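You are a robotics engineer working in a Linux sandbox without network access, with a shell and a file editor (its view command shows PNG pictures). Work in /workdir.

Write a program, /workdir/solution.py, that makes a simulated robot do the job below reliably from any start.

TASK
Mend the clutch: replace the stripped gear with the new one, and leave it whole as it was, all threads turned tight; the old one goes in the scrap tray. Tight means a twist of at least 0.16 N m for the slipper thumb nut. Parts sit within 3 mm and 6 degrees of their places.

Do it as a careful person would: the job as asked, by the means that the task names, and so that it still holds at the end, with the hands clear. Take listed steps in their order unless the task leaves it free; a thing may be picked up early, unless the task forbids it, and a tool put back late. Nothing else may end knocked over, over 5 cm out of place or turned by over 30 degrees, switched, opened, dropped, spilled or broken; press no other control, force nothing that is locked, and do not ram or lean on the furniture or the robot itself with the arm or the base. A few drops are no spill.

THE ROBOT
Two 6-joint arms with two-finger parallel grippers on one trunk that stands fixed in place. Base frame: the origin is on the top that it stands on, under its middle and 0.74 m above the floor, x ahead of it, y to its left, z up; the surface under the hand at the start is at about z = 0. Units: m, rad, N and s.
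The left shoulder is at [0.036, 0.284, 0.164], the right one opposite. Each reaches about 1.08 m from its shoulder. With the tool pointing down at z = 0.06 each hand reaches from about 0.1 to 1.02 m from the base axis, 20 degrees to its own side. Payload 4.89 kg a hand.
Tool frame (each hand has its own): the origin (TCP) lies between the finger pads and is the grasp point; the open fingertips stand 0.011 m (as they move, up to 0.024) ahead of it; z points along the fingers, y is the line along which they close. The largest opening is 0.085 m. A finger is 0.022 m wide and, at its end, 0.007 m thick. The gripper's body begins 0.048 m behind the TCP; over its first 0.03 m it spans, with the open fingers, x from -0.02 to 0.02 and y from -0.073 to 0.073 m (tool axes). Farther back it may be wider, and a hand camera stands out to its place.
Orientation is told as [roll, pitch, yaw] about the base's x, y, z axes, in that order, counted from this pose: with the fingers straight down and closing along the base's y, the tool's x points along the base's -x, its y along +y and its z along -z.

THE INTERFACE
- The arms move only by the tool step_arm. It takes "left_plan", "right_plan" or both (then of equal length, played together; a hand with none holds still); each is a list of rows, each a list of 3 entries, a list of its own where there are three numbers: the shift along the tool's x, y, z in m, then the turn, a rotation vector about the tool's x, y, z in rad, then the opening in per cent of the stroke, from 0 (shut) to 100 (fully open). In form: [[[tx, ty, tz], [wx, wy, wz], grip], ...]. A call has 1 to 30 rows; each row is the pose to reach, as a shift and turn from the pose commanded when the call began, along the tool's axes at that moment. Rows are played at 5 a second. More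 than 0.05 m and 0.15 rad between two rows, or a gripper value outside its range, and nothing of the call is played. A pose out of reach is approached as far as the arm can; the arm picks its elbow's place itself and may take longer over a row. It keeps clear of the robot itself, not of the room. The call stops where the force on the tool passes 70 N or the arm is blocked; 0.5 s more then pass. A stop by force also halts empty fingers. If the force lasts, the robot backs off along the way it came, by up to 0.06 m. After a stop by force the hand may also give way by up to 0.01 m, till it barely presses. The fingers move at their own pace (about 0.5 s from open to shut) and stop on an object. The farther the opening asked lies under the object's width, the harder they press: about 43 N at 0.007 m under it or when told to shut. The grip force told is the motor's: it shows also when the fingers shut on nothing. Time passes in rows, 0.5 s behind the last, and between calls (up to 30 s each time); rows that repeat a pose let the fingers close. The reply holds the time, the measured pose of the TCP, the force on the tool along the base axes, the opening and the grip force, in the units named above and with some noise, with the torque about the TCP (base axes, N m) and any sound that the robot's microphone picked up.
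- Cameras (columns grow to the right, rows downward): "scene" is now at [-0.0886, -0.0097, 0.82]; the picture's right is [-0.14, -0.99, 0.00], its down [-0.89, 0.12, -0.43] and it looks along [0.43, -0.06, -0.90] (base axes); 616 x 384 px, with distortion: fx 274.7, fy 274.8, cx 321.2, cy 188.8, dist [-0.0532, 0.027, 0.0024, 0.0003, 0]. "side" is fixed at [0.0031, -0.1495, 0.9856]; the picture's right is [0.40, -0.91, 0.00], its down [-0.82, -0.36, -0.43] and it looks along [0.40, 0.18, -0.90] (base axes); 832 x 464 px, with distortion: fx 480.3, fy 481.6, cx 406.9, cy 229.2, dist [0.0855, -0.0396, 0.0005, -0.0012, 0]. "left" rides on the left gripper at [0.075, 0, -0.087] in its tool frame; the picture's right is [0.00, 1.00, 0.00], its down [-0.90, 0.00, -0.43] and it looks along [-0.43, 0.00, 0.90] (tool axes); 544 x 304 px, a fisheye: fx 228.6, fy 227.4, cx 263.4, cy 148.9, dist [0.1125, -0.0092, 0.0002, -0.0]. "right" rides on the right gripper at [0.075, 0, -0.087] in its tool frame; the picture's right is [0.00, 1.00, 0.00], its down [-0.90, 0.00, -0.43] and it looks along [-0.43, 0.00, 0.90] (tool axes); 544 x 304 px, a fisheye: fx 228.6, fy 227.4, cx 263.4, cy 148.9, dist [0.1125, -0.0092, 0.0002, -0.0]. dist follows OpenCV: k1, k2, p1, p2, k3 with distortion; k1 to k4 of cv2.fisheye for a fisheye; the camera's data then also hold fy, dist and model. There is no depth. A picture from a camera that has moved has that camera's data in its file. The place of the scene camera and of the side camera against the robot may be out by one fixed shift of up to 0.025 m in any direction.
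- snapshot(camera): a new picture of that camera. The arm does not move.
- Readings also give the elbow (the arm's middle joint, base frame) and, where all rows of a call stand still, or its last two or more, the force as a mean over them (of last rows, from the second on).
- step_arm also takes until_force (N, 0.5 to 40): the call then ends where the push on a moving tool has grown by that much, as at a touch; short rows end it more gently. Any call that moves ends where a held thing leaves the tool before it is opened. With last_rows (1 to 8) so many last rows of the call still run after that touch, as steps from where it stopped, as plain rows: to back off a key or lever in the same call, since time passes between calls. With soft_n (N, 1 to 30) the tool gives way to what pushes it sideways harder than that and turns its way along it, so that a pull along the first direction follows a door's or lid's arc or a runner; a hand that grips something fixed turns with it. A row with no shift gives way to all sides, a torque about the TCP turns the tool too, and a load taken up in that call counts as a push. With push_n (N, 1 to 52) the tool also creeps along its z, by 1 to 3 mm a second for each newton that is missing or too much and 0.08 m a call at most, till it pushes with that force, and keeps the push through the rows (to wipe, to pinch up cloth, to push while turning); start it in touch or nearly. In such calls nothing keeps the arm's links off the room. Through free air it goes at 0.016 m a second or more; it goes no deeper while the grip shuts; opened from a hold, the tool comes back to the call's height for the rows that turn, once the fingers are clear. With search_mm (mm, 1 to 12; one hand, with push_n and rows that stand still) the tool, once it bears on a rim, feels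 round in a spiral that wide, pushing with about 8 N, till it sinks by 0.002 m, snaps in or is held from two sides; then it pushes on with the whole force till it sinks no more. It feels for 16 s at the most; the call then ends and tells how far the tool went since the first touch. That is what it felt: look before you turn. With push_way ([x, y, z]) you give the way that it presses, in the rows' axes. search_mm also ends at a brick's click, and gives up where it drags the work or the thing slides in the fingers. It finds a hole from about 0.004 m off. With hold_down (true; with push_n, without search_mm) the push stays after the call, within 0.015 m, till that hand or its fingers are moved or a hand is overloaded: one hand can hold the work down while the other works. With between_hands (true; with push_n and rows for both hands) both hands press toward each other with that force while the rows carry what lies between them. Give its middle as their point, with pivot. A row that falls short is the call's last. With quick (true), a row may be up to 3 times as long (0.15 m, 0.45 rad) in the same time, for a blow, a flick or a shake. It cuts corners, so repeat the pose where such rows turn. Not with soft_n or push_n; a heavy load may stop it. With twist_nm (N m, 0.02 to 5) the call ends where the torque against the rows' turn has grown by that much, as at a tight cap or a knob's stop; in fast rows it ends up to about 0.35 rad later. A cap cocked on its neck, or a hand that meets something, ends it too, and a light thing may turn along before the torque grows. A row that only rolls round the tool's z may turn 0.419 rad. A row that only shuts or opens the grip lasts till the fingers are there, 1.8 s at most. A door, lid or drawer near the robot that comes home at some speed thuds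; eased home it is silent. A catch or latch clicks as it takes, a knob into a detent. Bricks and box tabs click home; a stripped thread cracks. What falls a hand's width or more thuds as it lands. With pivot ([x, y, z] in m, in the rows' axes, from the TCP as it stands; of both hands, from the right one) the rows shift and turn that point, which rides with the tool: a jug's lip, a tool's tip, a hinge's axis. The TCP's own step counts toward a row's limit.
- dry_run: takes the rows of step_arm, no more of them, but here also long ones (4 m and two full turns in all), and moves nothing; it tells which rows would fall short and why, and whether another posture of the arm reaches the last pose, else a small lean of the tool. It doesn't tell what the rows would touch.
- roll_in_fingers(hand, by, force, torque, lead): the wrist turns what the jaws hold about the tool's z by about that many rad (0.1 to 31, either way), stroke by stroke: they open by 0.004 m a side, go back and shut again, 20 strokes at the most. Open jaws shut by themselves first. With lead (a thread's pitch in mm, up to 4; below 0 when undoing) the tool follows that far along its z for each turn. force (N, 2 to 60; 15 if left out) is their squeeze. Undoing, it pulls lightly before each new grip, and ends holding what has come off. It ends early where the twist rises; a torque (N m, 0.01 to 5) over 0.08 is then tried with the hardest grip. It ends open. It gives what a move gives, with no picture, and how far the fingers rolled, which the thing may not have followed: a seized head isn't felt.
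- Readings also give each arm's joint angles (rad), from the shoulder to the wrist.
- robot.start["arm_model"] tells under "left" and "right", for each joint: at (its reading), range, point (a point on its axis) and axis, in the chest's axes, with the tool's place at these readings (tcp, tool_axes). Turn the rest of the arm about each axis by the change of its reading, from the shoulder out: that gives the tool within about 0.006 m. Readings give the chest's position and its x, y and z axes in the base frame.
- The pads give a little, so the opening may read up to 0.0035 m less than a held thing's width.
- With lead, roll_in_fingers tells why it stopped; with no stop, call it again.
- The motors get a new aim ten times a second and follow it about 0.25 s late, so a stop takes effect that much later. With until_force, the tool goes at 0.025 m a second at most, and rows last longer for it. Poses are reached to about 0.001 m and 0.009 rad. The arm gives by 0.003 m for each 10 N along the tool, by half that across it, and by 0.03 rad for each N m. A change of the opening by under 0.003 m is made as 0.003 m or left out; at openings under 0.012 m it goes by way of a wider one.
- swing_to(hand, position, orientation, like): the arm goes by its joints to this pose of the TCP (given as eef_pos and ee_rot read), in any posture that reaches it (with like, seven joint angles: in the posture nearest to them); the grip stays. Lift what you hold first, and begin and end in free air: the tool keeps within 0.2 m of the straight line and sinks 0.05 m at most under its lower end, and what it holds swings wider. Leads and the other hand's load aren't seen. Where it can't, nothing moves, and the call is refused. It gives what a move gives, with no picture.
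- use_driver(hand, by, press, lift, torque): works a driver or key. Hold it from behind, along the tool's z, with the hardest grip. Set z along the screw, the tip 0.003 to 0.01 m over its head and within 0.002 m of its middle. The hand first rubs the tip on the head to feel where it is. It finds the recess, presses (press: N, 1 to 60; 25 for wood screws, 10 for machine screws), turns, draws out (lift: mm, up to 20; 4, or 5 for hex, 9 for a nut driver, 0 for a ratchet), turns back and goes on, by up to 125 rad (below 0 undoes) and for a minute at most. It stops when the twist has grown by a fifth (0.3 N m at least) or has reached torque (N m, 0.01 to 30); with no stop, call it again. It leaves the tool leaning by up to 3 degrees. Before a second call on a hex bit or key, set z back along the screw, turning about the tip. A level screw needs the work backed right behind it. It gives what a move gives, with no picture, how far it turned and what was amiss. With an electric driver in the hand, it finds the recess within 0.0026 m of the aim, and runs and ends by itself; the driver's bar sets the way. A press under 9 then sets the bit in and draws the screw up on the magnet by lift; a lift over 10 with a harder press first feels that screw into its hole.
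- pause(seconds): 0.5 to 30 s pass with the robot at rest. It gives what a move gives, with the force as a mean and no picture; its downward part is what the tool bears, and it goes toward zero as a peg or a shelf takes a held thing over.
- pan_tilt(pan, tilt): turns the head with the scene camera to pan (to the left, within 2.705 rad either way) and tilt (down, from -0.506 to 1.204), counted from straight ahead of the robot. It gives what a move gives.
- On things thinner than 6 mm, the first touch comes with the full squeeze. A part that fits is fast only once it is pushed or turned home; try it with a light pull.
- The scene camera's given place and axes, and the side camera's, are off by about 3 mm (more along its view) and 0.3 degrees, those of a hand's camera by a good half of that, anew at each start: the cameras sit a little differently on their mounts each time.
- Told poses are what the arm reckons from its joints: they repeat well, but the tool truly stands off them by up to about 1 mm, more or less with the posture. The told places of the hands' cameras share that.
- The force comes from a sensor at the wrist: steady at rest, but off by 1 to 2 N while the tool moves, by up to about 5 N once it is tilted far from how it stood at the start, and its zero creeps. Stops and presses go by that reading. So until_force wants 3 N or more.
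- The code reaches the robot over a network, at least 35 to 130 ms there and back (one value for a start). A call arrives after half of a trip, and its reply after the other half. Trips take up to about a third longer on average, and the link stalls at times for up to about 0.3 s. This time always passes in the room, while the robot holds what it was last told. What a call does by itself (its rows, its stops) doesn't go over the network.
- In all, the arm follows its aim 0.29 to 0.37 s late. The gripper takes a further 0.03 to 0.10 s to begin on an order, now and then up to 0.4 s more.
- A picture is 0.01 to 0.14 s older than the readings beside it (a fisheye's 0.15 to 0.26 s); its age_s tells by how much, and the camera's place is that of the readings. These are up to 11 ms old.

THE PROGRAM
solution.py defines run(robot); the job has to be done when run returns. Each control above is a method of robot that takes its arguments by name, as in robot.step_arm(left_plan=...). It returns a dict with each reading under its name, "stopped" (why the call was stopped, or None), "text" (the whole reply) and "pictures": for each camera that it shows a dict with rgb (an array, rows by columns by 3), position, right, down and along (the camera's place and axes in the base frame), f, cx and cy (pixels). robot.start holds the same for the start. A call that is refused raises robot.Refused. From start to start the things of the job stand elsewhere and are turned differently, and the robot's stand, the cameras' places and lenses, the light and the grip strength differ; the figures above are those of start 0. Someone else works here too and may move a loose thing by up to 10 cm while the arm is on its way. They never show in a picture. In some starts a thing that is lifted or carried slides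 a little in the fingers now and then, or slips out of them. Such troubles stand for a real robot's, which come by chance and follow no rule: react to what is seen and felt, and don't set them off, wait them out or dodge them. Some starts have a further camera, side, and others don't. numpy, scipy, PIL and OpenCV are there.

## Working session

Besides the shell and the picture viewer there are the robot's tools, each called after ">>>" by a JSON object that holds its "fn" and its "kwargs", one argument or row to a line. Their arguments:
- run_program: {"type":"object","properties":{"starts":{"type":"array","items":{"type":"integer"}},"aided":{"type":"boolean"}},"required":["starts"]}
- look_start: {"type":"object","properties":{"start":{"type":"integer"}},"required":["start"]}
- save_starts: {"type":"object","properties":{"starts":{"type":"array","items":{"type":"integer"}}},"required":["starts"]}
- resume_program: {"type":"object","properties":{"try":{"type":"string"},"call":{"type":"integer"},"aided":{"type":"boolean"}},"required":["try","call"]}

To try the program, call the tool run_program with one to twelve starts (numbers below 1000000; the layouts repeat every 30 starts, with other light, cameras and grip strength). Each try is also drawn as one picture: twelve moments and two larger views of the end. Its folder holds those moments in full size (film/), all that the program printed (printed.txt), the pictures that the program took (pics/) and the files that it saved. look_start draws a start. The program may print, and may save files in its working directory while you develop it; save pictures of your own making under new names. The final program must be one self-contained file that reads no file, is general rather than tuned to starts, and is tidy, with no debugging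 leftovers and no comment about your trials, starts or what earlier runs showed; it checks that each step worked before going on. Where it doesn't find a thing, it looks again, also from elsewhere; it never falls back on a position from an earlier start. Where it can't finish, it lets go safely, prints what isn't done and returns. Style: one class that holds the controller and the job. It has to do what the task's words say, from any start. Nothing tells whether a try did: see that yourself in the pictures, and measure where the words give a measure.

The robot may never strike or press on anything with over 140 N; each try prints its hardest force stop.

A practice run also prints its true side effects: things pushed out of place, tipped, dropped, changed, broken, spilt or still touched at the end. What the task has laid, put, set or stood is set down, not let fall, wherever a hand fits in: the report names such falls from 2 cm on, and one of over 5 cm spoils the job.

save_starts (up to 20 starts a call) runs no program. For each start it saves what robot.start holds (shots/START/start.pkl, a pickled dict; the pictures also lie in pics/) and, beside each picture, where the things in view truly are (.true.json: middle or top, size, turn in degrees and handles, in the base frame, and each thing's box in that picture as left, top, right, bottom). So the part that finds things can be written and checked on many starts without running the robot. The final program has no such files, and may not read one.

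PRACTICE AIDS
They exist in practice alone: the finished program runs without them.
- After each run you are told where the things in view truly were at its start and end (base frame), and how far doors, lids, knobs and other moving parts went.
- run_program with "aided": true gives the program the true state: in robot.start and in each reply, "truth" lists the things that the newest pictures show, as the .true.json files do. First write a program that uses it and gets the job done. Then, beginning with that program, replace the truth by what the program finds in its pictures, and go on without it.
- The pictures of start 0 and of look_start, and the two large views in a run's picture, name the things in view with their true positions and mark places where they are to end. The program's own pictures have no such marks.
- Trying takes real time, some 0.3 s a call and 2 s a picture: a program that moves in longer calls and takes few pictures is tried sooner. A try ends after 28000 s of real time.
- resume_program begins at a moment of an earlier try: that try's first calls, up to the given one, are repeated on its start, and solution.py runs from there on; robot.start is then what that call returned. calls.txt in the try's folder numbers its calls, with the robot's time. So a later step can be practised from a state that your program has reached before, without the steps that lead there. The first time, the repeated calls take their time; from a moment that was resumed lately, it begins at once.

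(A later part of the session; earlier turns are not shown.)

```bash
cd /workdir && ls && wc -l src/*.py && cat src/job.py
```

```text
pics
runs
shots
solution.py
src
src_v1
start0
tools
view
   75 src/dev.py
  543 src/job.py
  320 src/vision.py
  938 total


class ClutchMender:
    """Drives the arms and does the job. A step that didn't work raises RuntimeError."""

    def __init__(self, robot):
        self.robot = robot
        self.readings = robot.start
        self.aims = {hand: self.measured(hand) for hand in ('left', 'right')}
        self.bases = {hand: at(robot.start['arm_model'][hand]['point'][0], 0) for hand in self.aims}
        self.opening = WIDEST
        tcp, *_, axes = self.measured()
        self.camera = (robot.start['pictures']['right']['position'] - tcp) @ axes
        self.mounts = {'right': np.zeros(6), 'scene': np.zeros(6)}
        self.shaft = None      # Where the shaft stands.
        self.yaw = 0.0         # The yaw at which the fingers pass on both sides of the pinion.
        self.tray = None       # Where the scrap tray was last seen.
        self.cells = None      # A grid over the bench,
        self.heights = None    # the heights of the fixed things on it,
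        self.taken = None      # and where the small loose things lie.
        self.feet = {}         # Where the parts were last seen or let go,
        self.fallen = set()    # and which of them may not be upright.
        self.setbacks = []     # The poses at which something went wrong.
        self.held = None       # The part in the fingers,
        self.in_hand = None    # and its foot in the tool's axes.

    # Moving

    def call(self, control, **arguments):
        """Use a control and tell why it stopped."""
        self.readings = getattr(self.robot, control)(**arguments)
        return self.readings['stopped'] or ''

    def measured(self, hand='right'):
        angles, joints = self.readings[hand + '_ee_rot'], self.readings[hand + '_joint angles']
        wound = (joints[0] - joints[-1]) * (1 if hand == 'right' else -1)
        yaw = angles[2] + 2 * np.pi * round((wound - angles[2]) / (2 * np.pi))
        return Pose(np.array(self.readings[hand + '_eef_pos']), yaw, round(angles[1], 1),
                    Rotation.from_euler('xyz', angles).as_matrix() * (-1, 1, -1))

    def path(self, goal, step, hand='right'):
        start = self.aims[hand]
        count = 1 + int(max(np.linalg.norm(goal.tcp - start.tcp) / step,
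                            np.hypot(goal.yaw - start.yaw, goal.lean - start.lean) / 0.13))
        return list(map(pose, *(np.linspace(a, b, count + 1)[1:] for a, b in zip(start[:3], goal[:3]))))

    def rows(self, poses, hand='right'):
        tcp, *_, axes = self.aims[hand]
        return [[((p.tcp - tcp) @ axes).tolist(), Rotation.from_matrix(axes.T @ p.axes).as_rotvec().tolist(),
                 100 * self.opening / WIDEST] for p in poses]

    def play(self, poses, hand='right', **options):
        """Go through the poses. True if a touch ended that."""
        for first in range(0, len(poses), 30):
            some = poses[first:first + 30]
            stop = self.call('step_arm', **{hand + '_plan': self.rows(some, hand)}, **options)
            touched = 'as much as was asked' in stop
            if touched:
                self.aims[hand] = some[-1]._replace(tcp=at(some[-1].tcp, self.measured(hand).tcp[2]))
            else:
                self.aims[hand] = self.measured(hand) if stop else some[-1]
            self.check_hold()
            if touched:
                return True
            if stop:
                raise RuntimeError(f'the arm stopped: {stop}')
        return False

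    def move(self, tcp, *angles, step=0.04, hand='right'):
        """Go straight through free air. True if the tool got as near as its motors' steps allow."""
        goal = pose(tcp, *angles or self.aims[hand][1:3])
        self.play(self.path(goal, step, hand) + [goal], hand)
        reached = self.measured(hand)
        if np.linalg.norm(reached.tcp - goal.tcp) > 0.01:
            self.aims[hand] = reached
            raise RuntimeError('a place is out of reach')
        # The motors aim in steps of 1 mm and half a degree, so only whole steps can be made up.
        shift = np.round((reached.tcp - goal.tcp) / 0.00115) * 0.001
        turn = np.round(Rotation.from_matrix(reached.axes @ goal.axes.T).as_rotvec() / 0.011) * np.radians(0.5)
        self.aims[hand] = goal._replace(tcp=goal.tcp + shift, axes=Rotation.from_rotvec(turn).as_matrix() @ goal.axes)
        return not (shift.any() or turn.any())

    def settle(self, tcp):
        """Go there exactly."""
        for _ in range(3):
            if self.move(tcp, step=0.02):
                return

    def lower(self, z, force=5, step=0.0015):
        """Go straight down. True if the tool touched something on the way."""
        tcp, yaw, lean, _ = self.aims['right']
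        return self.play(self.path(pose(at(tcp, z), yaw, lean), step), until_force=force)

    def rise(self, z=TRAVEL, step=0.04):
        tcp = self.aims['right'].tcp
        if tcp[2] < z - 0.002:
            self.move(at(tcp, z), step=step)

    def hover(self, place, z=TRAVEL, yaws=None, down_to=TRAVEL, lean=0):
        """Go over a place, with the first of the yaws at which the arm reaches it. False if none does."""
        self.rise(z)
        level = np.clip(self.aims['right'].tcp[2], z, max(z, SURVEY))
        for yaw in self.yaws_near(self.yaw) if yaws is None else yaws:
            way = self.path(pose(at(place, level), yaw), 0.04)[::-2][::-1]
            way += [pose(at(place, height), yaw, lean) for height in (z, down_to)]
            if 'fall short' not in self.robot.dry_run(right_plan=self.rows(way))['text']:
                self.move(at(place, level), yaw)
                if level > z + 0.002:
                    self.move(at(place, z))
                return True
        return False

    def over_shaft(self, yaw=None):
        if not self.hover(self.shaft, yaws=[self.yaw if yaw is None else yaw]):
            raise RuntimeError('the shaft is out of reach')

    @staticmethod
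    def yaws_near(yaw):
        """The yaws that the wrist allows, the nearest first."""
        turns = sorted(np.arange(-20, 21) * np.pi / 10, key=abs)
        return [yaw + turn for turn in turns if YAW_RANGE[0] < yaw + turn < YAW_RANGE[1]]

    def grip(self, opening):
        self.opening = opening
        self.play([self.aims['right']] * 2)

    def fold_left_arm(self):
        """Swing the left arm round its base, out of the picture and out of the right arm's way."""
        self.move(at(self.aims['left'].tcp - (0.05, 0, 0), 0.5), hand='left')
        for angle in np.linspace(0, -2, 5):
            tucked = Rotation.from_euler('z', angle).apply((0.2, -0.134, 0.6))
            self.move(self.bases['left'] + tucked, angle, hand='left')

    def stand_aside(self):
        """Take the right arm out of the scene camera's view of the bench."""
        self.rise(SURVEY + 0.04)
        self.move((0.4, -0.25, 0.45), 0)

    # Seeing

    def look(self, camera='right'):
        self.call('pause', seconds=0.5)  # A picture lags behind the readings.
        view = make_view(self.robot.snapshot(camera=camera)['pictures'][camera])
        if camera == 'right':
            tcp, *_, axes = self.measured()
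            view.eye = tcp + axes @ self.camera
        return remount(view, self.mounts[camera])

    def look_below(self):
        """Look, and note what lies on the bench under the hand."""
        view = self.look()
        under = apart(self.cells, self.measured().tcp) < (0.045 if self.held else 0.08)
        self.taken[under] = (tint(view, ANY_COLOUR, self.cells + 0.008 * UP) > 0.5)[under]
        return view

    def views_of(self, place):
        """Views of a place from above, from other sides, of the whole bench and round the clutch."""
        for z, yaw in ((TRAVEL, self.yaw), (SURVEY, 0), (SURVEY, np.pi)):
            if self.hover(place, z, self.yaws_near(yaw)):
                yield self.look()
        self.stand_aside()
        yield self.look('scene')
        for shift in ((0.1, 0.2), (0.1, 0), (0.1, -0.2)):
            if self.hover(self.shaft + shift, SURVEY):
                yield self.look()

    def on_map(self, layer, points):
        """A map's values under some points."""
        index = (points[..., :2] - self.cells[0, 0, :2]) / spacing(self.cells)
        return ndimage.map_coordinates(layer, np.moveaxis(index, -1, 0), order=1, mode='nearest')

    def room(self, blocked):
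        """How far each cell is from the blocked ones; below zero among them."""
        distance = ndimage.distance_transform_edt
        return spacing(self.cells) * (distance(~blocked) - distance(blocked))

    def free_yaws(self, part, foot, yaws=None, lean=0):
        """Yaws at which to take or leave a part, those with the most room for the hand first."""
        distance = apart(self.cells, foot)
        strange = (apart(self.cells, self.shaft) > 0.28) & (distance > 0.12)  # Things there may be tall.
        heights = np.maximum(self.heights, self.taken * np.select([strange, distance > part.radius + 0.005], [0.1, 0.015]))
        half = (part.width + GAP) / 2
        yaws = np.array(self.yaws_near(self.yaw) if yaws is None else yaws)
        axes = np.array([pose(foot, yaw, lean).axes.T for yaw in yaws])
        tip = foot + 0.011 * abs(np.sin(lean)) * UP
        gaps = []
        # Fingers, links, body, camera, neck and wrist: extents along x, along y and back from the tip.
        for back, front, side, low, high in (
                (-0.011, 0.011, half + 0.009, 0.001, 0.035), (-0.014, 0.014, half + 0.03, 0.035, 0.06),
                (-0.02, 0.02, 0.07, 0.06, 0.12), (0, 0.1, 0.03, 0.08, 0.13),
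                (-0.04, 0.04, 0.045, 0.12, 0.2), (-0.05, 0.05, 0.07, 0.2, 0.33)):
            points = tip + np.mgrid[back:front:9j, -side:side:15j, -high:-low:9j].reshape(3, -1).T @ axes
            room = self.room(heights > max(points[..., 2].min(), 0))
            gaps.append(np.minimum(self.on_map(room, points).min(1), 0.012))
        tried = sum(np.cos(yaws - p.yaw) ** 8 for p in self.setbacks if np.linalg.norm(p.tcp - foot) < 0.09)
        order = np.argsort(0.0002 * np.arange(len(yaws)) + 0.015 * tried - np.sum(gaps, axis=0))
        # A leaning hand has to point back toward the arm's base, or the forearm would hang below it.
        fits = (axes[:, 2] @ at(self.bases['right'] - foot, 0) > 0.1) & (np.min(gaps, axis=0) > 0.01)
        return [yaws[i] for i in order if abs(lean) < 0.5 or fits[i]]

    def find_clutch(self):
        """Find the clutch, and map the bench round it."""
        for pan, yaw in ((0, 0), (0.5, np.pi / 2), (-0.5, np.pi)):
            self.stand_aside()
            self.call('pan_tilt', pan=pan, tilt=1.2)
            scene = self.look('scene')
            for guess in find_clutches(scene, (0.35, 0), 0.55)[:3]:
                if not self.hover(guess, SURVEY, [yaw]):
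                    continue
                above = self.look()
                for place in find_clutches(above, guess, 0.1)[:1]:
                    sides = self.measure_shaft(above, at(place, NUT.seat))
                    self.mounts['scene'][:3] += scene.axes @ (at(self.shaft, 0) - guess)
                    scene.eye += at(self.shaft, 0) - guess
                    self.map_bench(scene, sides)
                    return
        raise RuntimeError('the clutch is nowhere to be seen')

    def measure_shaft(self, above, foot):
        """Views of the nut from three sides, which give the shaft's place and the hand camera's."""
        views = [above]
        for z, yaw in ((0.155, 0), (0.155, np.pi / 2), (0.155, np.pi), (SURVEY, np.pi)):
            self.move(at(foot, z), yaw)
            views.append(self.look())
        sightings = [(view, seen) for view in views for seen in sight(view, NUT, foot, 0.01, np.eye(3))[:1]]
        if len(sightings) < 4:
            raise RuntimeError('the nut does not show on the shaft')
        self.shaft, mount, miss = calibrate(*zip(*sightings))
        if miss > 1.5:
            raise RuntimeError('the views of the nut disagree')
        self.mounts['right'] += mount
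        return [remount(view, mount) for view in views[1:4]]

    def map_bench(self, scene, sides):
        self.cells = grid(self.shaft, 0, 0.4, 0.002)
        offsets = self.cells[..., :2] - self.shaft
        distance = apart(self.cells, self.shaft)
        motor_plate = np.median([tint(view, BLUE, self.cells + MOTOR_PLATE * UP) for view in sides], axis=0)
        motor_plate *= (distance > 0.028) & (distance < 0.06)
        away = -np.tensordot(motor_plate, offsets)
        heading = np.arctan2(away[1], away[0])
        self.yaw = heading % np.pi
        along, across = np.moveaxis(offsets @ Rotation.from_euler('z', heading).as_matrix()[:2, :2], -1, 0)
        base = (np.abs(along - 0.008) < 0.073) & (np.abs(across) < 0.04)
        gearbox = (np.abs(along - 0.005) < 0.056) & (np.abs(across) < 0.028)
        self.heights = np.select([distance < NUT.radius, gearbox, base], [SHAFT_TOP, PLATE.seat, 0.006],
                                 map_heights(scene, self.cells) * (distance > 0.11))
        self.taken = tint(scene, ANY_COLOUR, self.cells + 0.008 * UP) > 0.5
        self.tray = find_tray(scene, self.shaft, 0.5)
        spares = self.in_the_open(scene, sight(scene, NEW_GEAR, at(self.shaft, PEG_SEAT), 0.4))
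        self.feet[NEW_GEAR.name] = spares[0] if spares else at(self.shaft, PEG_SEAT)

    def in_the_open(self, view, feet):
        """Those feet that show on the bench, and not on the clutch or printed on a leaflet."""
        rays = [np.linspace(foot + 0.02 * UP, view.eye, 200) for foot in feet]
        return [foot for foot, ray in zip(feet, rays) if np.all(self.on_map(self.heights, ray) < ray[:, 2])]

    def search(self, part):
        """How a part lies that has fallen or was moved."""
        last, tried = self.feet[part.name], []
        for view in self.views_of(last):
            for guess in self.in_the_open(view, peaks(*match(view, part, last, view.eye[2] / 2), 0.5))[:3]:
                if all(apart(guess, other) > 0.015 for other in tried):
                    tried.append(guess)
                    sides = [self.look_below() for yaw in (0, np.pi / 2, np.pi) if self.hover(guess, yaws=[yaw])]
                    lie = find_lie(sides, part, guess) if len(sides) > 1 else None
                    if lie is not None:
                        return lie
        raise RuntimeError(f'the {part.name} is nowhere to be seen')

    def find(self, part):
        """Find a loose part, stand it up if need be, and end over it."""
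        if self.held:
            self.park()
        for _ in range(7):
            last = self.feet[part.name]
            if part.name not in self.fallen and self.hover(last, yaws=self.yaws_near(self.aims['right'].yaw)):
                for foot in sight(self.look_below(), part, last, 0.015):
                    self.feet[part.name] = foot
                    return foot
            lie = self.search(part)
            if np.linalg.norm(lie[3:]) < 0.14:
                self.fallen.discard(part.name)
                self.feet[part.name] = at(lie, next(z for z in (0, last[2], lie[2]) if abs(z - lie[2]) < 0.0025))
            else:
                self.stand_up(part, lie)
        raise RuntimeError(f'the {part.name} will not stand upright')

    def look_at_shaft(self, part):
        """How far over its seat the part is, or None if it shows on the shaft from no side."""
        for yaw in (self.yaw, 0, np.pi):
            self.over_shaft(yaw)
            height = height_on_shaft(self.look(), part, self.shaft)
            if height is not None:
                break
        self.over_shaft()
        return height

    def look_at_tray(self):
        """Find the tray from straight above; the camera sits beside the fingers."""
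        if self.tray is not None and self.hover(self.tray - 0.05 * pose(UP, self.yaw).axes[:2, 0]):
            view = self.look()
            self.tray = find_tray(view, self.tray, 0.2)
            if self.tray is not None:
                return view
        for view in self.views_of(self.measured().tcp):
            self.tray = find_tray(view, self.shaft, 0.5)
            if self.tray is not None:
                raise RuntimeError('the scrap tray is not where it was')
        raise RuntimeError('the scrap tray is nowhere to be seen')

    # Handling

    def held_foot(self):
        tcp, *_, axes = self.measured()
        return tcp + axes @ self.in_hand

    def check_hold(self):
        if self.held and self.readings['right_gripper_width'] < self.held.width - 0.005:
            part, self.held = self.held, None
            self.feet[part.name] = at(self.held_foot(), 0)
            self.fallen.add(part.name)
            raise RuntimeError(f'the {part.name} slipped out of the fingers')

    def has_slid(self, view):
        """Whether the held part shows elsewhere in the fingers than where it was gripped."""
        axes, foot = self.measured().axes, self.held_foot()
        seen, share = fit(view, self.held, foot, axes.T[:1], axes.T[1])
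        return share < 0.4 or np.linalg.norm(seen - foot) > 0.002

    def come_down(self, z):
        if self.lower(z, 6, 0.005):
            raise RuntimeError('the hand met something on its way down')

    def seize(self, part, foot):
        """Come down round a part with open fingers, and grip it."""
        self.settle(foot + (part.hold + 0.02) * UP)
        self.lower(foot[2] + part.hold, step=0.002)
        if self.measured().tcp[2] > foot[2] + part.hold + 0.003:
            raise RuntimeError(f'the fingers met something beside the {part.name}')
        self.grip(part.width - 0.008)
        if abs(self.readings['right_gripper_width'] - part.width) > 0.003:
            self.grip(part.width + GAP)
            raise RuntimeError(f'the fingers missed the {part.name}')
        tcp, *_, axes = self.measured()
        self.held, self.in_hand = part, (foot - tcp) @ axes * (1, 0, 1)
        self.taken &= apart(self.cells, foot) > part.radius + 0.005
        self.fallen.discard(part.name)

    def pick_up(self, part):
        self.opening = part.width + GAP
        foot = self.find(part)
        if not self.hover(foot, yaws=self.free_yaws(part, foot), down_to=foot[2] + part.hold):
            raise RuntimeError(f'the {part.name} is out of reach')
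        self.come_down(foot[2] + part.hold + 0.04)
        seen = sight(self.look(), part, foot, 0.008)
        if not seen or apart(seen[0], foot) > 0.004:
            raise RuntimeError(f'the {part.name} has moved')
        self.seize(part, seen[0])
        self.rise(foot[2] + part.hold + 0.02, 0.005)

    def stand_up(self, part, lie):
        """Take a part that leans or lies by its rim, and turn it toward upright on a free patch."""
        middle = placed(waist(part) * UP, lie)
        tilt, toward = np.linalg.norm(lie[3:]), np.arctan2(lie[3], -lie[4])
        yaws = [yaw for yaw in self.yaws_near(toward) if abs(np.sin(tilt) * np.sin(yaw - toward)) < 0.15]
        below = at(middle, max(middle[2] - 0.008, 0))
        self.opening = 2 * part.radius + GAP
        for lean in (LEAN_RANGE[0], 0) if tilt > 3 else (0,):
            corner = np.array([0.011 if lean else 0, 0, FINGERTIP + 0.001])
            rim = part._replace(width=2 * part.radius, hold=-pose(below, 0, lean).axes[2] @ corner)
            if self.hover(below, yaws=self.free_yaws(rim, below, yaws, lean), down_to=rim.hold, lean=lean):
                break
        else:
            raise RuntimeError(f'the {part.name} is out of reach')
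        hand = pose(below, self.aims['right'].yaw, lean)
        self.move(at(below, TRAVEL), hand.yaw, lean)
        self.come_down(below[2] + rim.hold + 0.02)
        self.seize(rim, at(below - hand.axes @ corner, below[2]))
        self.fallen.add(part.name)
        turn = tilt if tilt > 3 else tilt * np.cos(hand.yaw - toward)
        end = pose(below, 0, np.clip(lean + turn, *LEAN_RANGE))
        left = lean + turn - end.lean
        depth = part.radius * abs(np.sin(left)) + waist(part) * abs(np.cos(left))
        self.in_hand = (middle - self.measured().tcp) @ hand.axes - depth * end.axes[2]
        self.park(end.lean)

    def pull_off(self, part):
        """Take a part off the shaft. False if it isn't there."""
        self.opening = part.width + GAP
        height = self.look_at_shaft(part)
        if height is None:
            self.feet.setdefault(part.name, at(self.shaft, 0))
            return False
        self.seize(part, at(self.shaft, part.seat + (height if height > 0.004 else 0)))
        if part is NUT:
            self.unscrew()
        self.rise(SHAFT_TOP + part.hold + 0.008, 0.004)
        return True

    def roll(self, way, **options):
        """Turn the nut by about two turns, on (1) or off (-1), and tell why that stopped."""
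        stop = self.call('roll_in_fingers', hand='right', by=25 * way, lead=PITCH_MM * way, force=30, **options)
        self.aims['right'] = self.measured()
        return stop

    def unscrew(self):
        for _ in range(5):
            if 'come off' in self.roll(-1):
                return
        self.let_go()
        raise RuntimeError('the nut did not come off')

    def let_go(self):
        part, self.held = self.held, None
        self.feet[part.name] = at(self.held_foot(), 0)
        self.grip(part.width + GAP - 0.003)
        self.rise(self.aims['right'].tcp[2] + 0.02, 0.01)
        self.rise()

    def set_down(self, floor):
        """Lower the held part till it stands at that height, and leave it."""
        part = self.held
        z = floor - self.aims['right'].axes[2] @ self.in_hand
        if not self.lower(z + 0.015, 5, 0.005):
            self.lower(z - 0.006, 3)
        if self.held_foot()[2] > floor + 0.01:
            raise RuntimeError(f'something is under the {part.name}')
        self.let_go()
        self.feet[part.name][2] = floor

    def over_free_patch(self, lean):
        """Go over a patch of the bench with room for the held part and the hand, or tell None."""
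        spots = self.cells[::8, ::8]
        room = self.room(self.taken | (self.heights > 0))[::8, ::8]
        score = np.minimum(room, 0.045) - 0.06 * apart(spots, self.shaft) + 0.015 * (spots[..., 0] > self.shaft[0])
        free = (room > self.held.radius + 0.012) & (apart(spots, self.bases['right']) > 0.3)
        for spot in spots[free][np.argsort(-score[free])[:200]]:
            if self.hover(spot, yaws=self.free_yaws(self.held, spot, lean=lean)[:3], down_to=0.02, lean=lean):
                return spot
        return None

    def park(self, lean=0):
        """Stand the held part on the bench, with the hand leaned as nearly that far as there is room."""
        for share in (1, 1, 0.8, 0.6, 0):
            spot = self.over_free_patch(share * lean)
            if spot is not None:
                self.look_below()
                if not self.taken[apart(self.cells, spot) < self.held.radius + 0.01].any():
                    self.move(at(spot, TRAVEL), self.aims['right'].yaw, share * lean)
                    self.set_down(0)
                    return
        raise RuntimeError(f'there is no free place for the {self.held.name}')

    def feel_for_hole(self):
        self.call('step_arm', right_plan=self.rows([self.aims['right']] * 3), push_n=8, search_mm=3)
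        self.aims['right'] = self.measured()
        self.check_hold()

    def slip_on(self, rest):
        """Lead the held part down the shaft to where it comes to rest, and leave it."""
        part = self.held
        self.over_shaft()
        if part.name not in self.fallen and not self.has_slid(self.look()):
            self.settle(at(self.shaft, SHAFT_TOP + 0.005) - self.measured().axes @ self.in_hand)
            for _ in range(4):
                self.lower(rest + self.in_hand[2] - 0.004)
                if self.held_foot()[2] < min(rest + 0.003, (rest + SHAFT_TOP) / 2):
                    self.let_go()
                    return
                self.feel_for_hole()
            self.rise(step=0.004)
        self.park()
        raise RuntimeError(f'the {part.name} needs a new grip')

    # The job

    def lay_aside(self, part):
        if self.held or self.pull_off(part):
            self.park()
        self.find(part)

    def scrap(self, gear):
        if not (self.held or self.pull_off(gear)):
            self.pick_up(gear)
        self.look_at_tray()
        if not self.hover(self.tray, down_to=gear.hold):
            raise RuntimeError('the scrap tray is out of reach')
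        self.set_down(TRAY_FLOOR)
        view = self.look_at_tray()
        if not sight(view, gear, at(self.tray, TRAY_FLOOR), 0.035):
            raise RuntimeError(f'the {gear.name} is not in the scrap tray')

    def fit_on(self, part):
        rest = THREAD if part is NUT else 0
        if not self.held and not (apart(self.feet[part.name], self.shaft) < 0.01 and self.pull_off(part)):
            self.pick_up(part)
        self.slip_on(part.seat + rest)
        height = self.look_at_shaft(part)
        if height is None or height > rest + 0.005:
            raise RuntimeError(f'the {part.name} is not in its place')

    def screw_on(self, nut):
        self.fit_on(nut)
        self.settle(at(self.shaft, nut.seat + THREAD + nut.hold))
        tight = any('torque asked' in self.roll(1, torque=TIGHT) for _ in range(5))
        self.grip(nut.width + GAP)
        height = self.look_at_shaft(nut)
        if not tight or height is None or height > 0.002:
            raise RuntimeError('the nut did not turn tight on the coil')

    def attempt(self, step, *arguments):
        """Do a step, starting over from a safe height where it goes wrong. True once it worked."""
        for _ in range(6):
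            try:
                self.rise(step=0.01)
                step(*arguments)
                return True
            except (RuntimeError, self.robot.Refused) as trouble:
                print(f'Trouble: {trouble}.')
                self.setbacks.append(self.aims['right'])
        return False

    def withdraw(self):
        if self.held:
            self.park()
        self.stand_aside()

    def mend(self):
        steps = [('make room', self.fold_left_arm), ('find the clutch', self.find_clutch)]
        steps += [(f'take off the {part.name}', self.lay_aside, part) for part in (NUT, COIL, PLATE)]
        steps += [('scrap the stripped gear', self.scrap, OLD_GEAR)]
        steps += [(f'put on the {part.name}', self.fit_on, part) for part in (NEW_GEAR, PLATE, COIL)]
        steps += [('screw the thumb nut tight', self.screw_on, NUT)]
        while steps and self.attempt(*steps[0][1:]):
            steps.pop(0)
        if not self.attempt(self.withdraw):
            steps.append(('draw the hand back',))
        print('Not done: ' + ', '.join(step[0] for step in steps) + '.' if steps else 'The clutch is mended.')


def run(robot):
    ClutchMender(robot).mend()
```

```bash
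cd /workdir && cat src/vision.py
```

```text
"""Mend a slipper clutch: swap its stripped gear for the new one and build it up again.

The right hand does the work. Things are found roughly with the scene camera and closely with
the hand camera. A part's position is always that of its foot, the middle of its underside.
Units are m, rad, N and s.
"""
from collections import namedtuple
from types import SimpleNamespace

import cv2
import numpy as np
from scipy import ndimage
from scipy.interpolate import interp1d
from scipy.optimize import least_squares
from scipy.spatial.transform import Rotation

# Colours as (hue, hue tolerance, least saturation), once the picture is balanced on the bench.
BLUE, RED, BRASS, ANY_COLOUR = (207, 32, 0.4), (2, 15, 0.4), (44, 18, 0.42), (0, 181, 0.3)
WHITE = None  # Told by being brighter than its surroundings.

# seat: height of the foot on the shaft. width: what the fingers close on. hold: TCP over the foot.
# zones: rings (from, to, weight) round the axis where the colour is wanted, or is not.
# outlines: the circles (radius, height) that span an outline, the widest two first, and the mix of
# red, green and blue that falls outward over it.
Part = namedtuple('Part', 'name radius height seat width hold colour zones outlines')
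NUT = Part('thumb nut', 0.0125, 0.012, 0.115, 0.025, 0.026, BLUE, ((0.004, 0.012, 1), (0.019, 0.023, -1)),
           ((((0.0129, 0.0035), (0.0129, 0.012), (0.008, 0)), (-1, 0, 1)),))
COIL = Part('coil', 0.0075, 0.016, 0.099, 0.015, 0.027, BRASS, ((0.002, 0.0065, 1), (0.014, 0.017, -1)),
            ((((0.0066, 0), (0.0066, 0.016)), (0.3, 0.7, -1)),))
PLATE = Part('pressure plate', 0.0195, 0.012, 0.087, 0.018, 0.029, RED, ((0.005, 0.018, 1), (0.023, 0.027, -1)),
             ((((0.0192, 0), (0.0192, 0.003), (0.009, 0.012)), (1, -1, 0)),))
OLD_GEAR = Part('stripped gear', 0.0255, 0.008, 0.079, 0.051, 0.022, BRASS, ((0.004, 0.023, 1), (0.03, 0.034, -1)),
                ((((0.012, 0.008),), (0, 1, -1)), (((0.0188, 0.008),), (0, -1, 1))))
NEW_GEAR = Part('new gear', 0.0255, 0.008, 0.079, 0.051, 0.022, WHITE,
                ((0.005, 0.0105, 0.5), (0.013, 0.018, -1), (0.02, 0.0225, 0.5)),
                ((((0.012, 0.008),), (0, 0.3, 0.7)), (((0.0188, 0.008),), (0, -0.3, -0.7))))

SHAFT_TOP = 0.124
MOTOR_PLATE = 0.07  # Height of the blue plate under the pinion.
THREAD = 0.006      # How far the nut travels on its thread.
PITCH_MM = 1.0
TIGHT = 0.3         # N m, with a margin over the 0.16 asked for.
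PEG_SEAT = 0.016    # Height of the spare gear's foot on its peg.
TRAY_FLOOR = 0.004
TRAVEL = 0.18       # Height of the TCP at which a held part clears the shaft.
SURVEY = 0.3        # Height of the TCP at which the hand clears everything on the bench.
WIDEST = 0.085
GAP = 0.015         # How much wider than a part the fingers open.
YAW_RANGE = (-1.5, 3.2)
LEAN_RANGE = (-0.7, 1.13)  # Beyond these the hand camera or the wrist meets the bench.
FINGERTIP = 0.024   # How far the fingers reach ahead of the TCP.
LEVEL, UP = np.eye(3)[:2], np.eye(3)[2]

Pose = namedtuple('Pose', 'tcp yaw lean axes')


def pose(tcp, yaw, lean=0):
    """The tool pointing down, leaned so that its camera rises. The yaw is counted on past half a turn."""
    return Pose(np.array(tcp, float), yaw, lean, Rotation.from_euler('yz', (lean, yaw)).as_matrix() * (-1, 1, -1))


def at(place, z):
    return np.array([place[0], place[1], z])


def apart(points, place):
    """Level distance."""
    return np.linalg.norm(points[..., :2] - place[:2], axis=-1)


def make_view(picture):
    """A picture, balanced so that the grey bench is neutral, with its camera's geometry."""
    rgb = np.asarray(picture['rgb'], np.float32)
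    some = rgb[::3, ::3].reshape(-1, 3)
    grey = some[(some.max(1) > 50) & (some.max(1) < 250) & (some.min(1) > 0.6 * some.max(1))]
    bench = np.median(grey) * np.median(grey / grey.mean(1, keepdims=True), axis=0)
    rgb = np.minimum(rgb / bench, 255 / bench.max())
    hsv = cv2.cvtColor(cv2.GaussianBlur(rgb, (3, 3), 0.6), cv2.COLOR_RGB2HSV)
    hsv[..., 1] *= np.maximum(hsv[..., 2] / 0.7, 1)  # Glare makes a colour pale.
    return SimpleNamespace(
        rgb=rgb, hsv=hsv, eye=np.array(picture['position'], float),
        axes=Rotation.from_matrix([picture['right'], picture['down'], picture['along']]).as_matrix(),
        focal=np.array([picture['f'], picture.get('fy', picture['f'])]),
        middle=np.array([picture['cx'], picture['cy']]),
        dist=list(picture.get('dist', [0] * 5)), fisheye=picture.get('model') == 'fisheye')


def remount(view, mount):
    """The view with its camera shifted and turned a little, in the camera's own axes."""
    return SimpleNamespace(**{**vars(view), 'eye': view.eye + mount[:3] @ view.axes,
                              'axes': Rotation.from_rotvec(mount[3:]).as_matrix() @ view.axes})


def project(view, points):
    """The pixels at which points of the base frame show."""
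    x, y, z = np.moveaxis((points - view.eye) @ view.axes.T, -1, 0)
    if view.fisheye:
        r = np.hypot(x, y) + 1e-12
        angle = np.arctan2(r, z)
        scale = angle * np.polyval([*view.dist[3::-1], 1], angle ** 2) / r
        flat = x * scale, y * scale
    else:
        k1, k2, p1, p2, k3 = view.dist
        x, y = x / z, y / z
        rr = x * x + y * y
        scale = np.polyval([k3, k2, k1, 1], rr)
        flat = (x * scale + 2 * p1 * x * y + p2 * (rr + 2 * x * x),
                y * scale + 2 * p2 * x * y + p1 * (rr + 2 * y * y))
    return np.stack(flat, -1) * view.focal + view.middle


def sample(image, pixels):
    return cv2.remap(image, pixels.astype(np.float32), None, cv2.INTER_CUBIC)


def grid(centre, z, reach, step):
    """A level square of points round a centre."""
    ticks = step * np.arange(-round(reach / step), round(reach / step) + 1)
    return np.concatenate(np.meshgrid(centre[0] + ticks, centre[1] + ticks, [z], indexing='ij'), -1)


def spacing(points):
    return points[1, 0, 0] - points[0, 0, 0]


def tint(view, colour, points):
    """How clearly a grid of points shows in a colour, from 0 to 1."""
    pixels = project(view, points)
    if colour is WHITE:
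        light = sample(view.rgb[..., 2], pixels) + 0.1
        return np.clip(0.5 + 4 * (light / ndimage.gaussian_filter(light, 0.005 / spacing(points)) - 1), 0, 1)
    hue, saturation, value = np.moveaxis(view.hsv, -1, 0)
    right_hue = (np.abs((hue - colour[0] + 180) % 360 - 180) < colour[1]) & (value > 0.15)
    return sample(right_hue * np.clip(0.5 + 4 * (saturation - colour[2]), 0, 1), pixels)


def likeness(view, colour, zones, points):
    """For each point of a grid, how well the colour round it matches the zones."""
    step = spacing(points)
    r = np.linalg.norm(grid((0, 0), 0, max(zone[1] for zone in zones), step), axis=-1)
    rings = [((r >= inner) & (r <= outer), weight) for inner, outer, weight in zones]
    kernel = sum(weight * ring / ring.sum() for ring, weight in rings)
    return cv2.filter2D(tint(view, colour, points), -1, kernel)


def peaks(score, points, least):
    """The points where a score peaks, the best first."""
    smooth = ndimage.gaussian_filter(score.astype(float), 1.5)
    top = (smooth == ndimage.maximum_filter(smooth, 15)) & (score > least)
    return points[top][np.argsort(-score[top])]


def waist(part):
    """How far over its foot the part's outline is widest."""
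    return np.mean([height for _, height in part.outlines[0][0][:2]])


def match(view, part, foot, reach):
    """Feet within reach of the given one, and how much each looks like the part's."""
    feet = grid(foot, foot[2], reach + 0.035, 0.001)
    score = likeness(view, part.colour, part.zones, feet + waist(part) * UP)
    return score[35:-35, 35:-35], feet[35:-35, 35:-35]


def placed(points, lie):
    """Points of a part in the base frame. A lie is the part's foot and a level rotation vector."""
    return lie[:3] + Rotation.from_rotvec([*lie[3:], 0]).apply(points)


def solid(circles):
    angles = np.linspace(0, 2 * np.pi, 90, endpoint=False)
    return np.vstack([np.c_[r * np.cos(angles), r * np.sin(angles), z + 0 * angles] for r, z in circles])


def trace(view, part, lie, span):
    """Edges within span pixels of the outlines: rows of the part's point, pixel, normal and steepness."""
    steps = np.arange(-span - 2, span + 2.01, 0.25)
    edges = []
    for circles, mix in part.outlines:
        points = solid(circles)
        corners = cv2.convexHull(np.float32(project(view, placed(points, lie))), returnPoints=False)[:, 0]
        hull = points[[*corners, corners[0]]]
        length = np.r_[0, np.linalg.norm(np.diff(hull, axis=0), axis=1).cumsum()]
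        rim = interp1d(length / length[-1], hull, axis=0)(np.arange(90) / 90)
        pixels = project(view, placed(rim, lie))
        tangent = np.roll(pixels, 1, axis=0) - np.roll(pixels, -1, axis=0)
        normal = tangent[:, ::-1] * (-1, 1) / np.linalg.norm(tangent, axis=1, keepdims=True)
        colours = sample(view.rgb, pixels[:, None] + steps[:, None] * normal[:, None])
        profile = colours @ np.float32(mix) / (np.abs(colours).max(2) + 0.05) ** 0.6
        fall = -np.gradient(cv2.GaussianBlur(profile, (17, 1), 3), axis=1)
        steepest = 8 + fall[:, 8:-8].argmax(1)
        before, peak, after = (fall[np.arange(len(rim)), steepest + i] for i in (-1, 0, 1))
        shift = steps[steepest] + 0.125 * (after - before) / np.maximum(2 * peak - before - after, 1e-6)
        edges.append(np.c_[rim, pixels + shift[:, None] * normal, normal, peak * (peak >= np.maximum(before, after))])
    return np.vstack(edges)


def fit_lie(views, part, lie, ways, jaws=None):
    """Change a lie along the given ways till the outlines fit; also tell what share of them does.

    With jaws, the line along which fingers hold the part, only the outlines between them count.
    """
    def misses(change):
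        return np.concatenate([
            np.sum((project(view, placed(rows[:, :3], lie + change @ ways)) - rows[:, 3:5]) * rows[:, 5:7], axis=1)
            for view, rows in zip(views, clear)])

    ways = ways * (0.001, 0.001, 0.001, 0.05, 0.05)
    for span in (4, 2.5, 1.5):
        edges = [trace(view, part, lie, span) for view in views]
        if jaws is not None:
            edges = [rows[np.abs(rows[:, :3] @ jaws) < part.width / 2 - 0.002] for rows in edges]
        clear = [rows[rows[:, 7] > 0.004] for rows in edges]
        if min(map(len, clear)) < 6:
            return lie, 0
        best = least_squares(misses, np.zeros(len(ways)), loss='soft_l1', f_scale=0.3, bounds=(-10, 10))
        lie = lie + best.x @ ways
    return lie, np.sum(np.abs(best.fun) < 1) / sum(map(len, edges))


def fit(view, part, foot, ways=LEVEL, jaws=None):
    """The same for the foot of a part that stands upright."""
    lie, share = fit_lie([view], part, np.r_[foot, 0, 0], ways @ np.eye(3, 5), jaws)
    return lie[:3], share


def hub_shade(view, part, lie):
    """How unevenly the upper face of a part is lit on the camera's side, as it is by a hub's wall."""
    face = part.outlines[0][0][1][1]
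    rings = np.array([placed(solid([(r, face)]), lie) for r in np.linspace(0.0055, 0.0105, 6)])
    near_side = np.argsort(apart(rings[0], view.eye))[:30]
    light = sample(view.rgb, project(view, rings[:, near_side])).mean((1, 2))
    return np.ptp(light) / light.mean()


def find_lie(views, part, near):
    """How a part lies near a place, any way up and at any height, or None if it isn't there."""
    def best_at(z):
        scores, feet = zip(*(match(view, part, at(near, z), 0.025) for view in views))
        score = ndimage.gaussian_filter(np.mean(scores, axis=0), 3)
        return score.max(), tuple(feet[0][np.unravel_index(score.argmax(), score.shape)])

    middle = max(map(best_at, np.arange(-0.004, 0.05, 0.003)))[1] + waist(part) * UP
    # A disc may lean at any angle; the others stand or lie on their side.
    tilt, ways = (0.5, np.eye(5)) if part.radius > 1.5 * part.height else (np.pi / 2, np.eye(3, 5))
    fits = [fit_lie(views, part, np.r_[placed(-waist(part) * UP, np.r_[middle, turn]), turn], ways)
            for turn in [(0, 0), *solid([(tilt, 0)])[::3, :2]]]
    lie, share = max(fits, key=lambda found: found[1])
    if part in (NUT, PLATE) and np.linalg.norm(lie[3:]) < 0.7:
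        hub_up = np.mean([hub_shade(view, part, lie) for view in views]) > 0.07
        if hub_up == (part is NUT):
            lie = np.r_[placed(waist(part) * UP, lie) + waist(part) * UP, np.pi, 0]
    return lie if share > 0.55 else None


def sight(view, part, near, reach, ways=LEVEL):
    """The feet at which the view shows the part standing free."""
    fits = [fit(view, part, foot, ways) for foot in peaks(*match(view, part, near, reach), 0.55)[:8]]
    return [foot for foot, share in fits if share > 0.7]


def height_on_shaft(view, part, shaft):
    """How far over its seat the part is on the shaft, or None where it doesn't show there."""
    least = 0.3 if part is COIL else 0.65  # The shaft hides much of the coil.
    for z in np.arange(part.seat, SHAFT_TOP + 0.003, 0.005):
        foot, share = fit(view, part, at(shaft, z), UP[None])
        if share > least and match(view, part, foot, 0.001)[0].max() > least:
            return max(foot[2] - part.seat, 0)
    return None


def calibrate(views, feet):
    """The shaft's place, the hand camera's mount and the worst miss in pixels, from views of the nut."""
    def image(view, foot):
        middle = foot + waist(NUT) * UP
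        return np.r_[project(view, middle), view.focal[0] * NUT.radius / np.linalg.norm(middle - view.eye)]

    def misses(p):
        off = [image(remount(view, p[2:]), at(p, NUT.seat)) - image(view, foot) for view, foot in zip(views, feet)]
        return np.r_[np.ravel(off), p[2:5] * 60, p[5:] * 40]

    best = least_squares(misses, np.r_[feet[-1][:2], np.zeros(6)], x_scale=1e-3)
    return best.x[:2], best.x[2:], np.abs(best.fun[:-6]).max()


def find_clutches(view, centre, reach):
    """Places where nut, plate and stripped gear show one over the other, the best first."""
    places = grid(centre, 0, reach, 0.002)
    layers = ((NUT, NUT.height, NUT.zones), (PLATE, 0.004, ((0.012, 0.019, 1), (0.026, 0.032, -1))),
              (OLD_GEAR, 0.006, ((0.02, 0.025, 1), (0.032, 0.038, -1))))
    scores = [likeness(view, part.colour, zones, places + (part.seat + z) * UP) for part, z, zones in layers]
    return peaks(np.cbrt(np.prod(np.maximum(scores, 0), axis=0)), places, 0.25)


def find_tray(view, centre, reach):
    """The middle of the scrap tray, or None."""
    points = grid(centre, 0.02, reach, 0.002)
    red = np.uint8(tint(view, RED, points) > 0.5)
    for outline in cv2.findContours(red, cv2.RETR_EXTERNAL, cv2.CHAIN_APPROX_SIMPLE)[0]:
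        depth = 0.002 * ndimage.distance_transform_edt(cv2.fillPoly(0 * red, [outline], 1))
        if 0.045 < depth.max() < 0.07:
            return points[depth > depth.max() - 0.004].mean(0)[:2]
    return None


def map_heights(view, points):
    """Rough heights of the large colourless things on the bench, rising steeply from their edges."""
    step = spacing(points)
    light = sample(view.hsv[..., 2], project(view, points))
    steep = ndimage.gaussian_gradient_magnitude(np.log(np.maximum(light, 0.05)), 0.003 / step) / step > 8
    coloured = tint(view, ANY_COLOUR, points) > 0.5
    patches, count = ndimage.label(ndimage.binary_opening(~steep & ~coloured, iterations=3))
    index = np.arange(1, count + 1)
    shade = ndimage.mean(light, patches, index) / np.median(light[patches > 0])
    area = np.bincount(patches.ravel())[1:] * step ** 2
    bench = np.isin(patches, index[(area > 0.003) & (shade > 0.65) & (shade < 1.1)])
    fixed = ~ndimage.binary_dilation(bench | ndimage.binary_fill_holes(coloured), iterations=2)
    fixed = ~ndimage.binary_propagation(bench, mask=~ndimage.binary_opening(fixed, iterations=4))
    depth = step * ndimage.distance_transform_edt(fixed)
    return 1.6 * depth * ndimage.binary_dilation(depth > 0.035, iterations=round(0.06 / step), mask=fixed)
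```

```bash
cd /workdir && cat src/dev.py; cat tools/build.sh; cat tools/res.sh; cat tools/sum.sh; cat tools/ed.py; ls tools runs
```

```text
# ---------------------------------------------------------------- practice logging only
import sys, pickle, time, traceback
np.set_printoptions(precision=4, suppress=True, linewidth=200)
NAMES = {'new gear': NEW_GEAR, 'stripped gear': OLD_GEAR, 'pressure plate': PLATE, 'slipper coil': COIL, 'slipper thumb nut': NUT,
         'scrap tray': None, 'gear board': None, 'clutch board': None}
def short(x):
    if isinstance(x, Part): return x.name
    if isinstance(x, SimpleNamespace): return 'view'
    if isinstance(x, (float, np.floating)): return f'{x:.4f}'
    if isinstance(x, (list, tuple)): return '[' + ' '.join(short(v) for v in x[:4]) + ']'
    if isinstance(x, np.ndarray): return str(x.ravel()[:5])
    return str(x)
class Spy:
    def __init__(s, robot):
        s.r = robot; s.start = robot.start; s.Refused = robot.Refused; s.n = 0; s.T = {}; s.last = robot.start; s.m = None; s.rel = None; s.truth(robot.start); s.fmax = 0
    def truth(s, r):
        for t in r.get('truth') or []:
            n = t['name']
            if n in NAMES and 'centre' in t:
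                o = s.T.get(n); s.T[n] = t
                if s.m and s.m.held is not None and NAMES[n] and NAMES[n].name == s.m.held.name:
                    R = Rotation.from_euler('xyz', s.last['right_ee_rot']).as_matrix() * (-1, 1, -1)
                    rel = np.r_[(np.array(t['centre']) - s.last['right_eef_pos']) @ R * 1000, t['tilt']]
                    if s.rel is None or s.rel[0] != n: s.rel = (n, rel)
                    if np.abs(rel - s.rel[1]).max() > 2.3 and abs(s.last['right_ee_rot'][1]) < .1: print('   ', s.n, 'INHAND', n, s.rel[1].round(1), '->', rel.round(1), 't', s.last['clock']); s.rel = (n, rel)
                elif o and (np.abs(np.array(o['centre']) - t['centre']).max() > 0.0025 or abs(o['tilt'] - t['tilt']) > 3):
                    print('   ', s.n, 'MOVED', n, o['centre'], '->', t['centre'], t['yaw'], t['tilt'], 't', s.last['clock'], 'hand', s.last['right_eef_pos'])
        if s.m and s.m.held is None: s.rel = None
    def __getattr__(s, name):
        def f(**k):
            r = getattr(s.r, name)(**k); s.n += 1
            if 'right_eef_pos' in r: s.last = r
            ex = [l for l in r['text'].split('\n') if not l.startswith(('left', 'right', 'chest', 'head', 'clock', 'taken', 'strokes', 'every row')) and 'as much as was asked' not in l and 'mean' not in l]
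            if ex: print('   ', s.n, name, ' | '.join(ex)[:330], 't', s.last['clock'])
            s.truth(r)
            if name == 'snapshot':
                pickle.dump({'pic': r['pictures'][k['camera']], 'truth': dict(s.T), 'last': {a: b for a, b in s.last.items() if a not in ('pictures', 'truth')},
                             'state': {a: getattr(s.m, a) for a in ('camera', 'mounts', 'shaft', 'yaw', 'in_hand')}}, open(f'{s.n:03d}.pkl', 'wb'))
            return r
        return f
def logged(f, name, spy, skip=0):
    def g(*a, **k):
        out = f(*a, **k); L = spy.last
        more = f"| tcp {L['right_eef_pos']} F {L['right_ft_force']} w {L['right_gripper_width']}" if name in ('lower', 'seize', 'feel_for_hole', 'roll') else ''
        if name == 'lower' and abs(L['right_ee_rot'][1]) > .1: more += f" rot {L['right_ee_rot']} j {L['right_joint angles']}"
        if name in ('seize', 'slip_on', 'screw_on', 'park'): more += f" in_hand {spy.m.in_hand} " + str([(t['centre'], t['yaw'], t['tilt']) for n, t in spy.T.items() if NAMES[n] is not None and NAMES[n] is (a[1] if len(a) > 1 else None)])
        if name == 'map_bench': more = f"shaft {spy.m.shaft} yaw {spy.m.yaw:.2f} mount {spy.m.mounts['right']} tray {spy.m.tray} new {spy.m.feet[NEW_GEAR.name]}"
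        print(spy.n, name, *[short(x) for x in a[skip:]], '->', short(out), more); return out
    return g
def instrument(robot):
    spy = Spy(robot)
    for n in LOGGED:
        if hasattr(ClutchMender, n): setattr(ClutchMender, n, logged(getattr(ClutchMender, n), n, spy, 1))
        elif n in globals(): globals()[n] = logged(globals()[n], n, spy)
    plain = fit
    def fit2(view, part, foot, *a, **k):
        out = plain(view, part, foot, *a, **k)
        if len(a) > 1: print(spy.n, 'in-hand fit', part.name, ((out[0] - foot) @ spy.m.measured().axes * 1e3).round(2), round(out[1], 2))
        return out
    globals()['fit'] = fit2
    spy.m = ClutchMender(spy)
    return spy
LOGGED = 'lower seize feel_for_hole roll slip_on screw_on park map_bench find find_lie stand_up set_down sight height_on_shaft calibrate find_tray'.split()
def run(robot):
    out = sys.stdout; sys.stdout = open('log.txt', 'w', buffering=1)
    spy = instrument(robot)
    try: globals().get('experiment', ClutchMender.mend)(spy.m)
    except Exception: traceback.print_exc(file=sys.stdout)
    for n, t in spy.T.items():
        if NAMES[n]: print('END', n, t['centre'], t['yaw'], t['tilt'])
    print('CLOCK', spy.last['clock'], 'calls', spy.n)
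    sys.stdout = out
    print(' '.join(l.strip()[:90] for l in open('log.txt') if l.startswith(('Trouble', 'Not done', 'The clutch', 'Traceback')))[:500])
#!/bin/bash
# build.sh [dev [extra.py]] : solution.py = vision + job (+ practice logging)
cd /workdir; cat src/vision.py src/job.py > solution.py
[ "$1" = dev ] && cat src/dev.py $2 >> solution.py
python3 -c "import solution" && wc -l solution.py
#!/bin/bash
cd /workdir; (cat tools/e9.py; echo "START = $1; PARTS = ($2,)") > /tmp/e.py; tools/build.sh dev /tmp/e.py
#!/bin/bash
cd /workdir; for d in "$@"; do echo "== $d $(tail -1 $d/log.txt)"; grep -E "INHAND|MOVED|Trouble|Not done|Traceback|Error|feel_for_hole|sound|heard|thud" $d/log.txt | grep -v "MOVED slipper thumb nut \[.*0.12.\] -> \[.*0.12.\] [-0-9.]* [0-3] " | cut -c1-190 | head -${N:-14}; done
class Ed:
    def __init__(s,f): s.f=f; s.s=open(f).read()
    def rep(s,a,b,n=1):
        assert s.s.count(a)==n,(s.s.count(a),a); s.s=s.s.replace(a,b)
    def between(s,a,b,new):
        assert s.s.count(a)==1,(s.s.count(a),a)
        i=s.s.index(a); j=s.s.index(b,i); s.s=s.s[:i]+new+s.s[j:]
    def save(s): open(s.f,'w').write(s.s)
runs:
003_start0
004_start0
005_start0
006_start0
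007_start0
008_start0
009_start0
010_start0
011_start19
012_start19
013_start0
014_start1
014_start10
014_start13
014_start18
014_start19
014_start9
015_start11
015_start12
015_start14
015_start15
015_start16
015_start2
015_start3
015_start4
015_start5
015_start6
015_start7
015_start8
016_start14
016_start18
016_start19
016_start2
017_start17
017_start20
017_start21
017_start22
017_start23
017_start24
017_start25
017_start26
017_start27
017_start28
017_start29
017_start40
018_start101
018_start102
018_start103
018_start104
018_start105
018_start106
018_start107
018_start108
018_start109
018_start118
018_start17
018_start25
019_start120
019_start121
019_start122
019_start123
019_start124
019_start125
019_start126
019_start127
019_start128
019_start129
019_start130
019_start139
020_start126
021_start128
022_start128

tools:
aided.py
base.py
build.sh
cam.py
col.py
draw.py
drymap.py
e1.py
e2.py
e3.py
e4.py
e5.py
e6.py
e7.py
e8.py
e9.py
ed.py
mos.py
res.sh
sum.sh
t1.py
t10.py
t11.py
t2.py
t3.py
t4.py
t5.py
t6.py
t7.py
t8.py
t9.py
vis.py
zo.py
```

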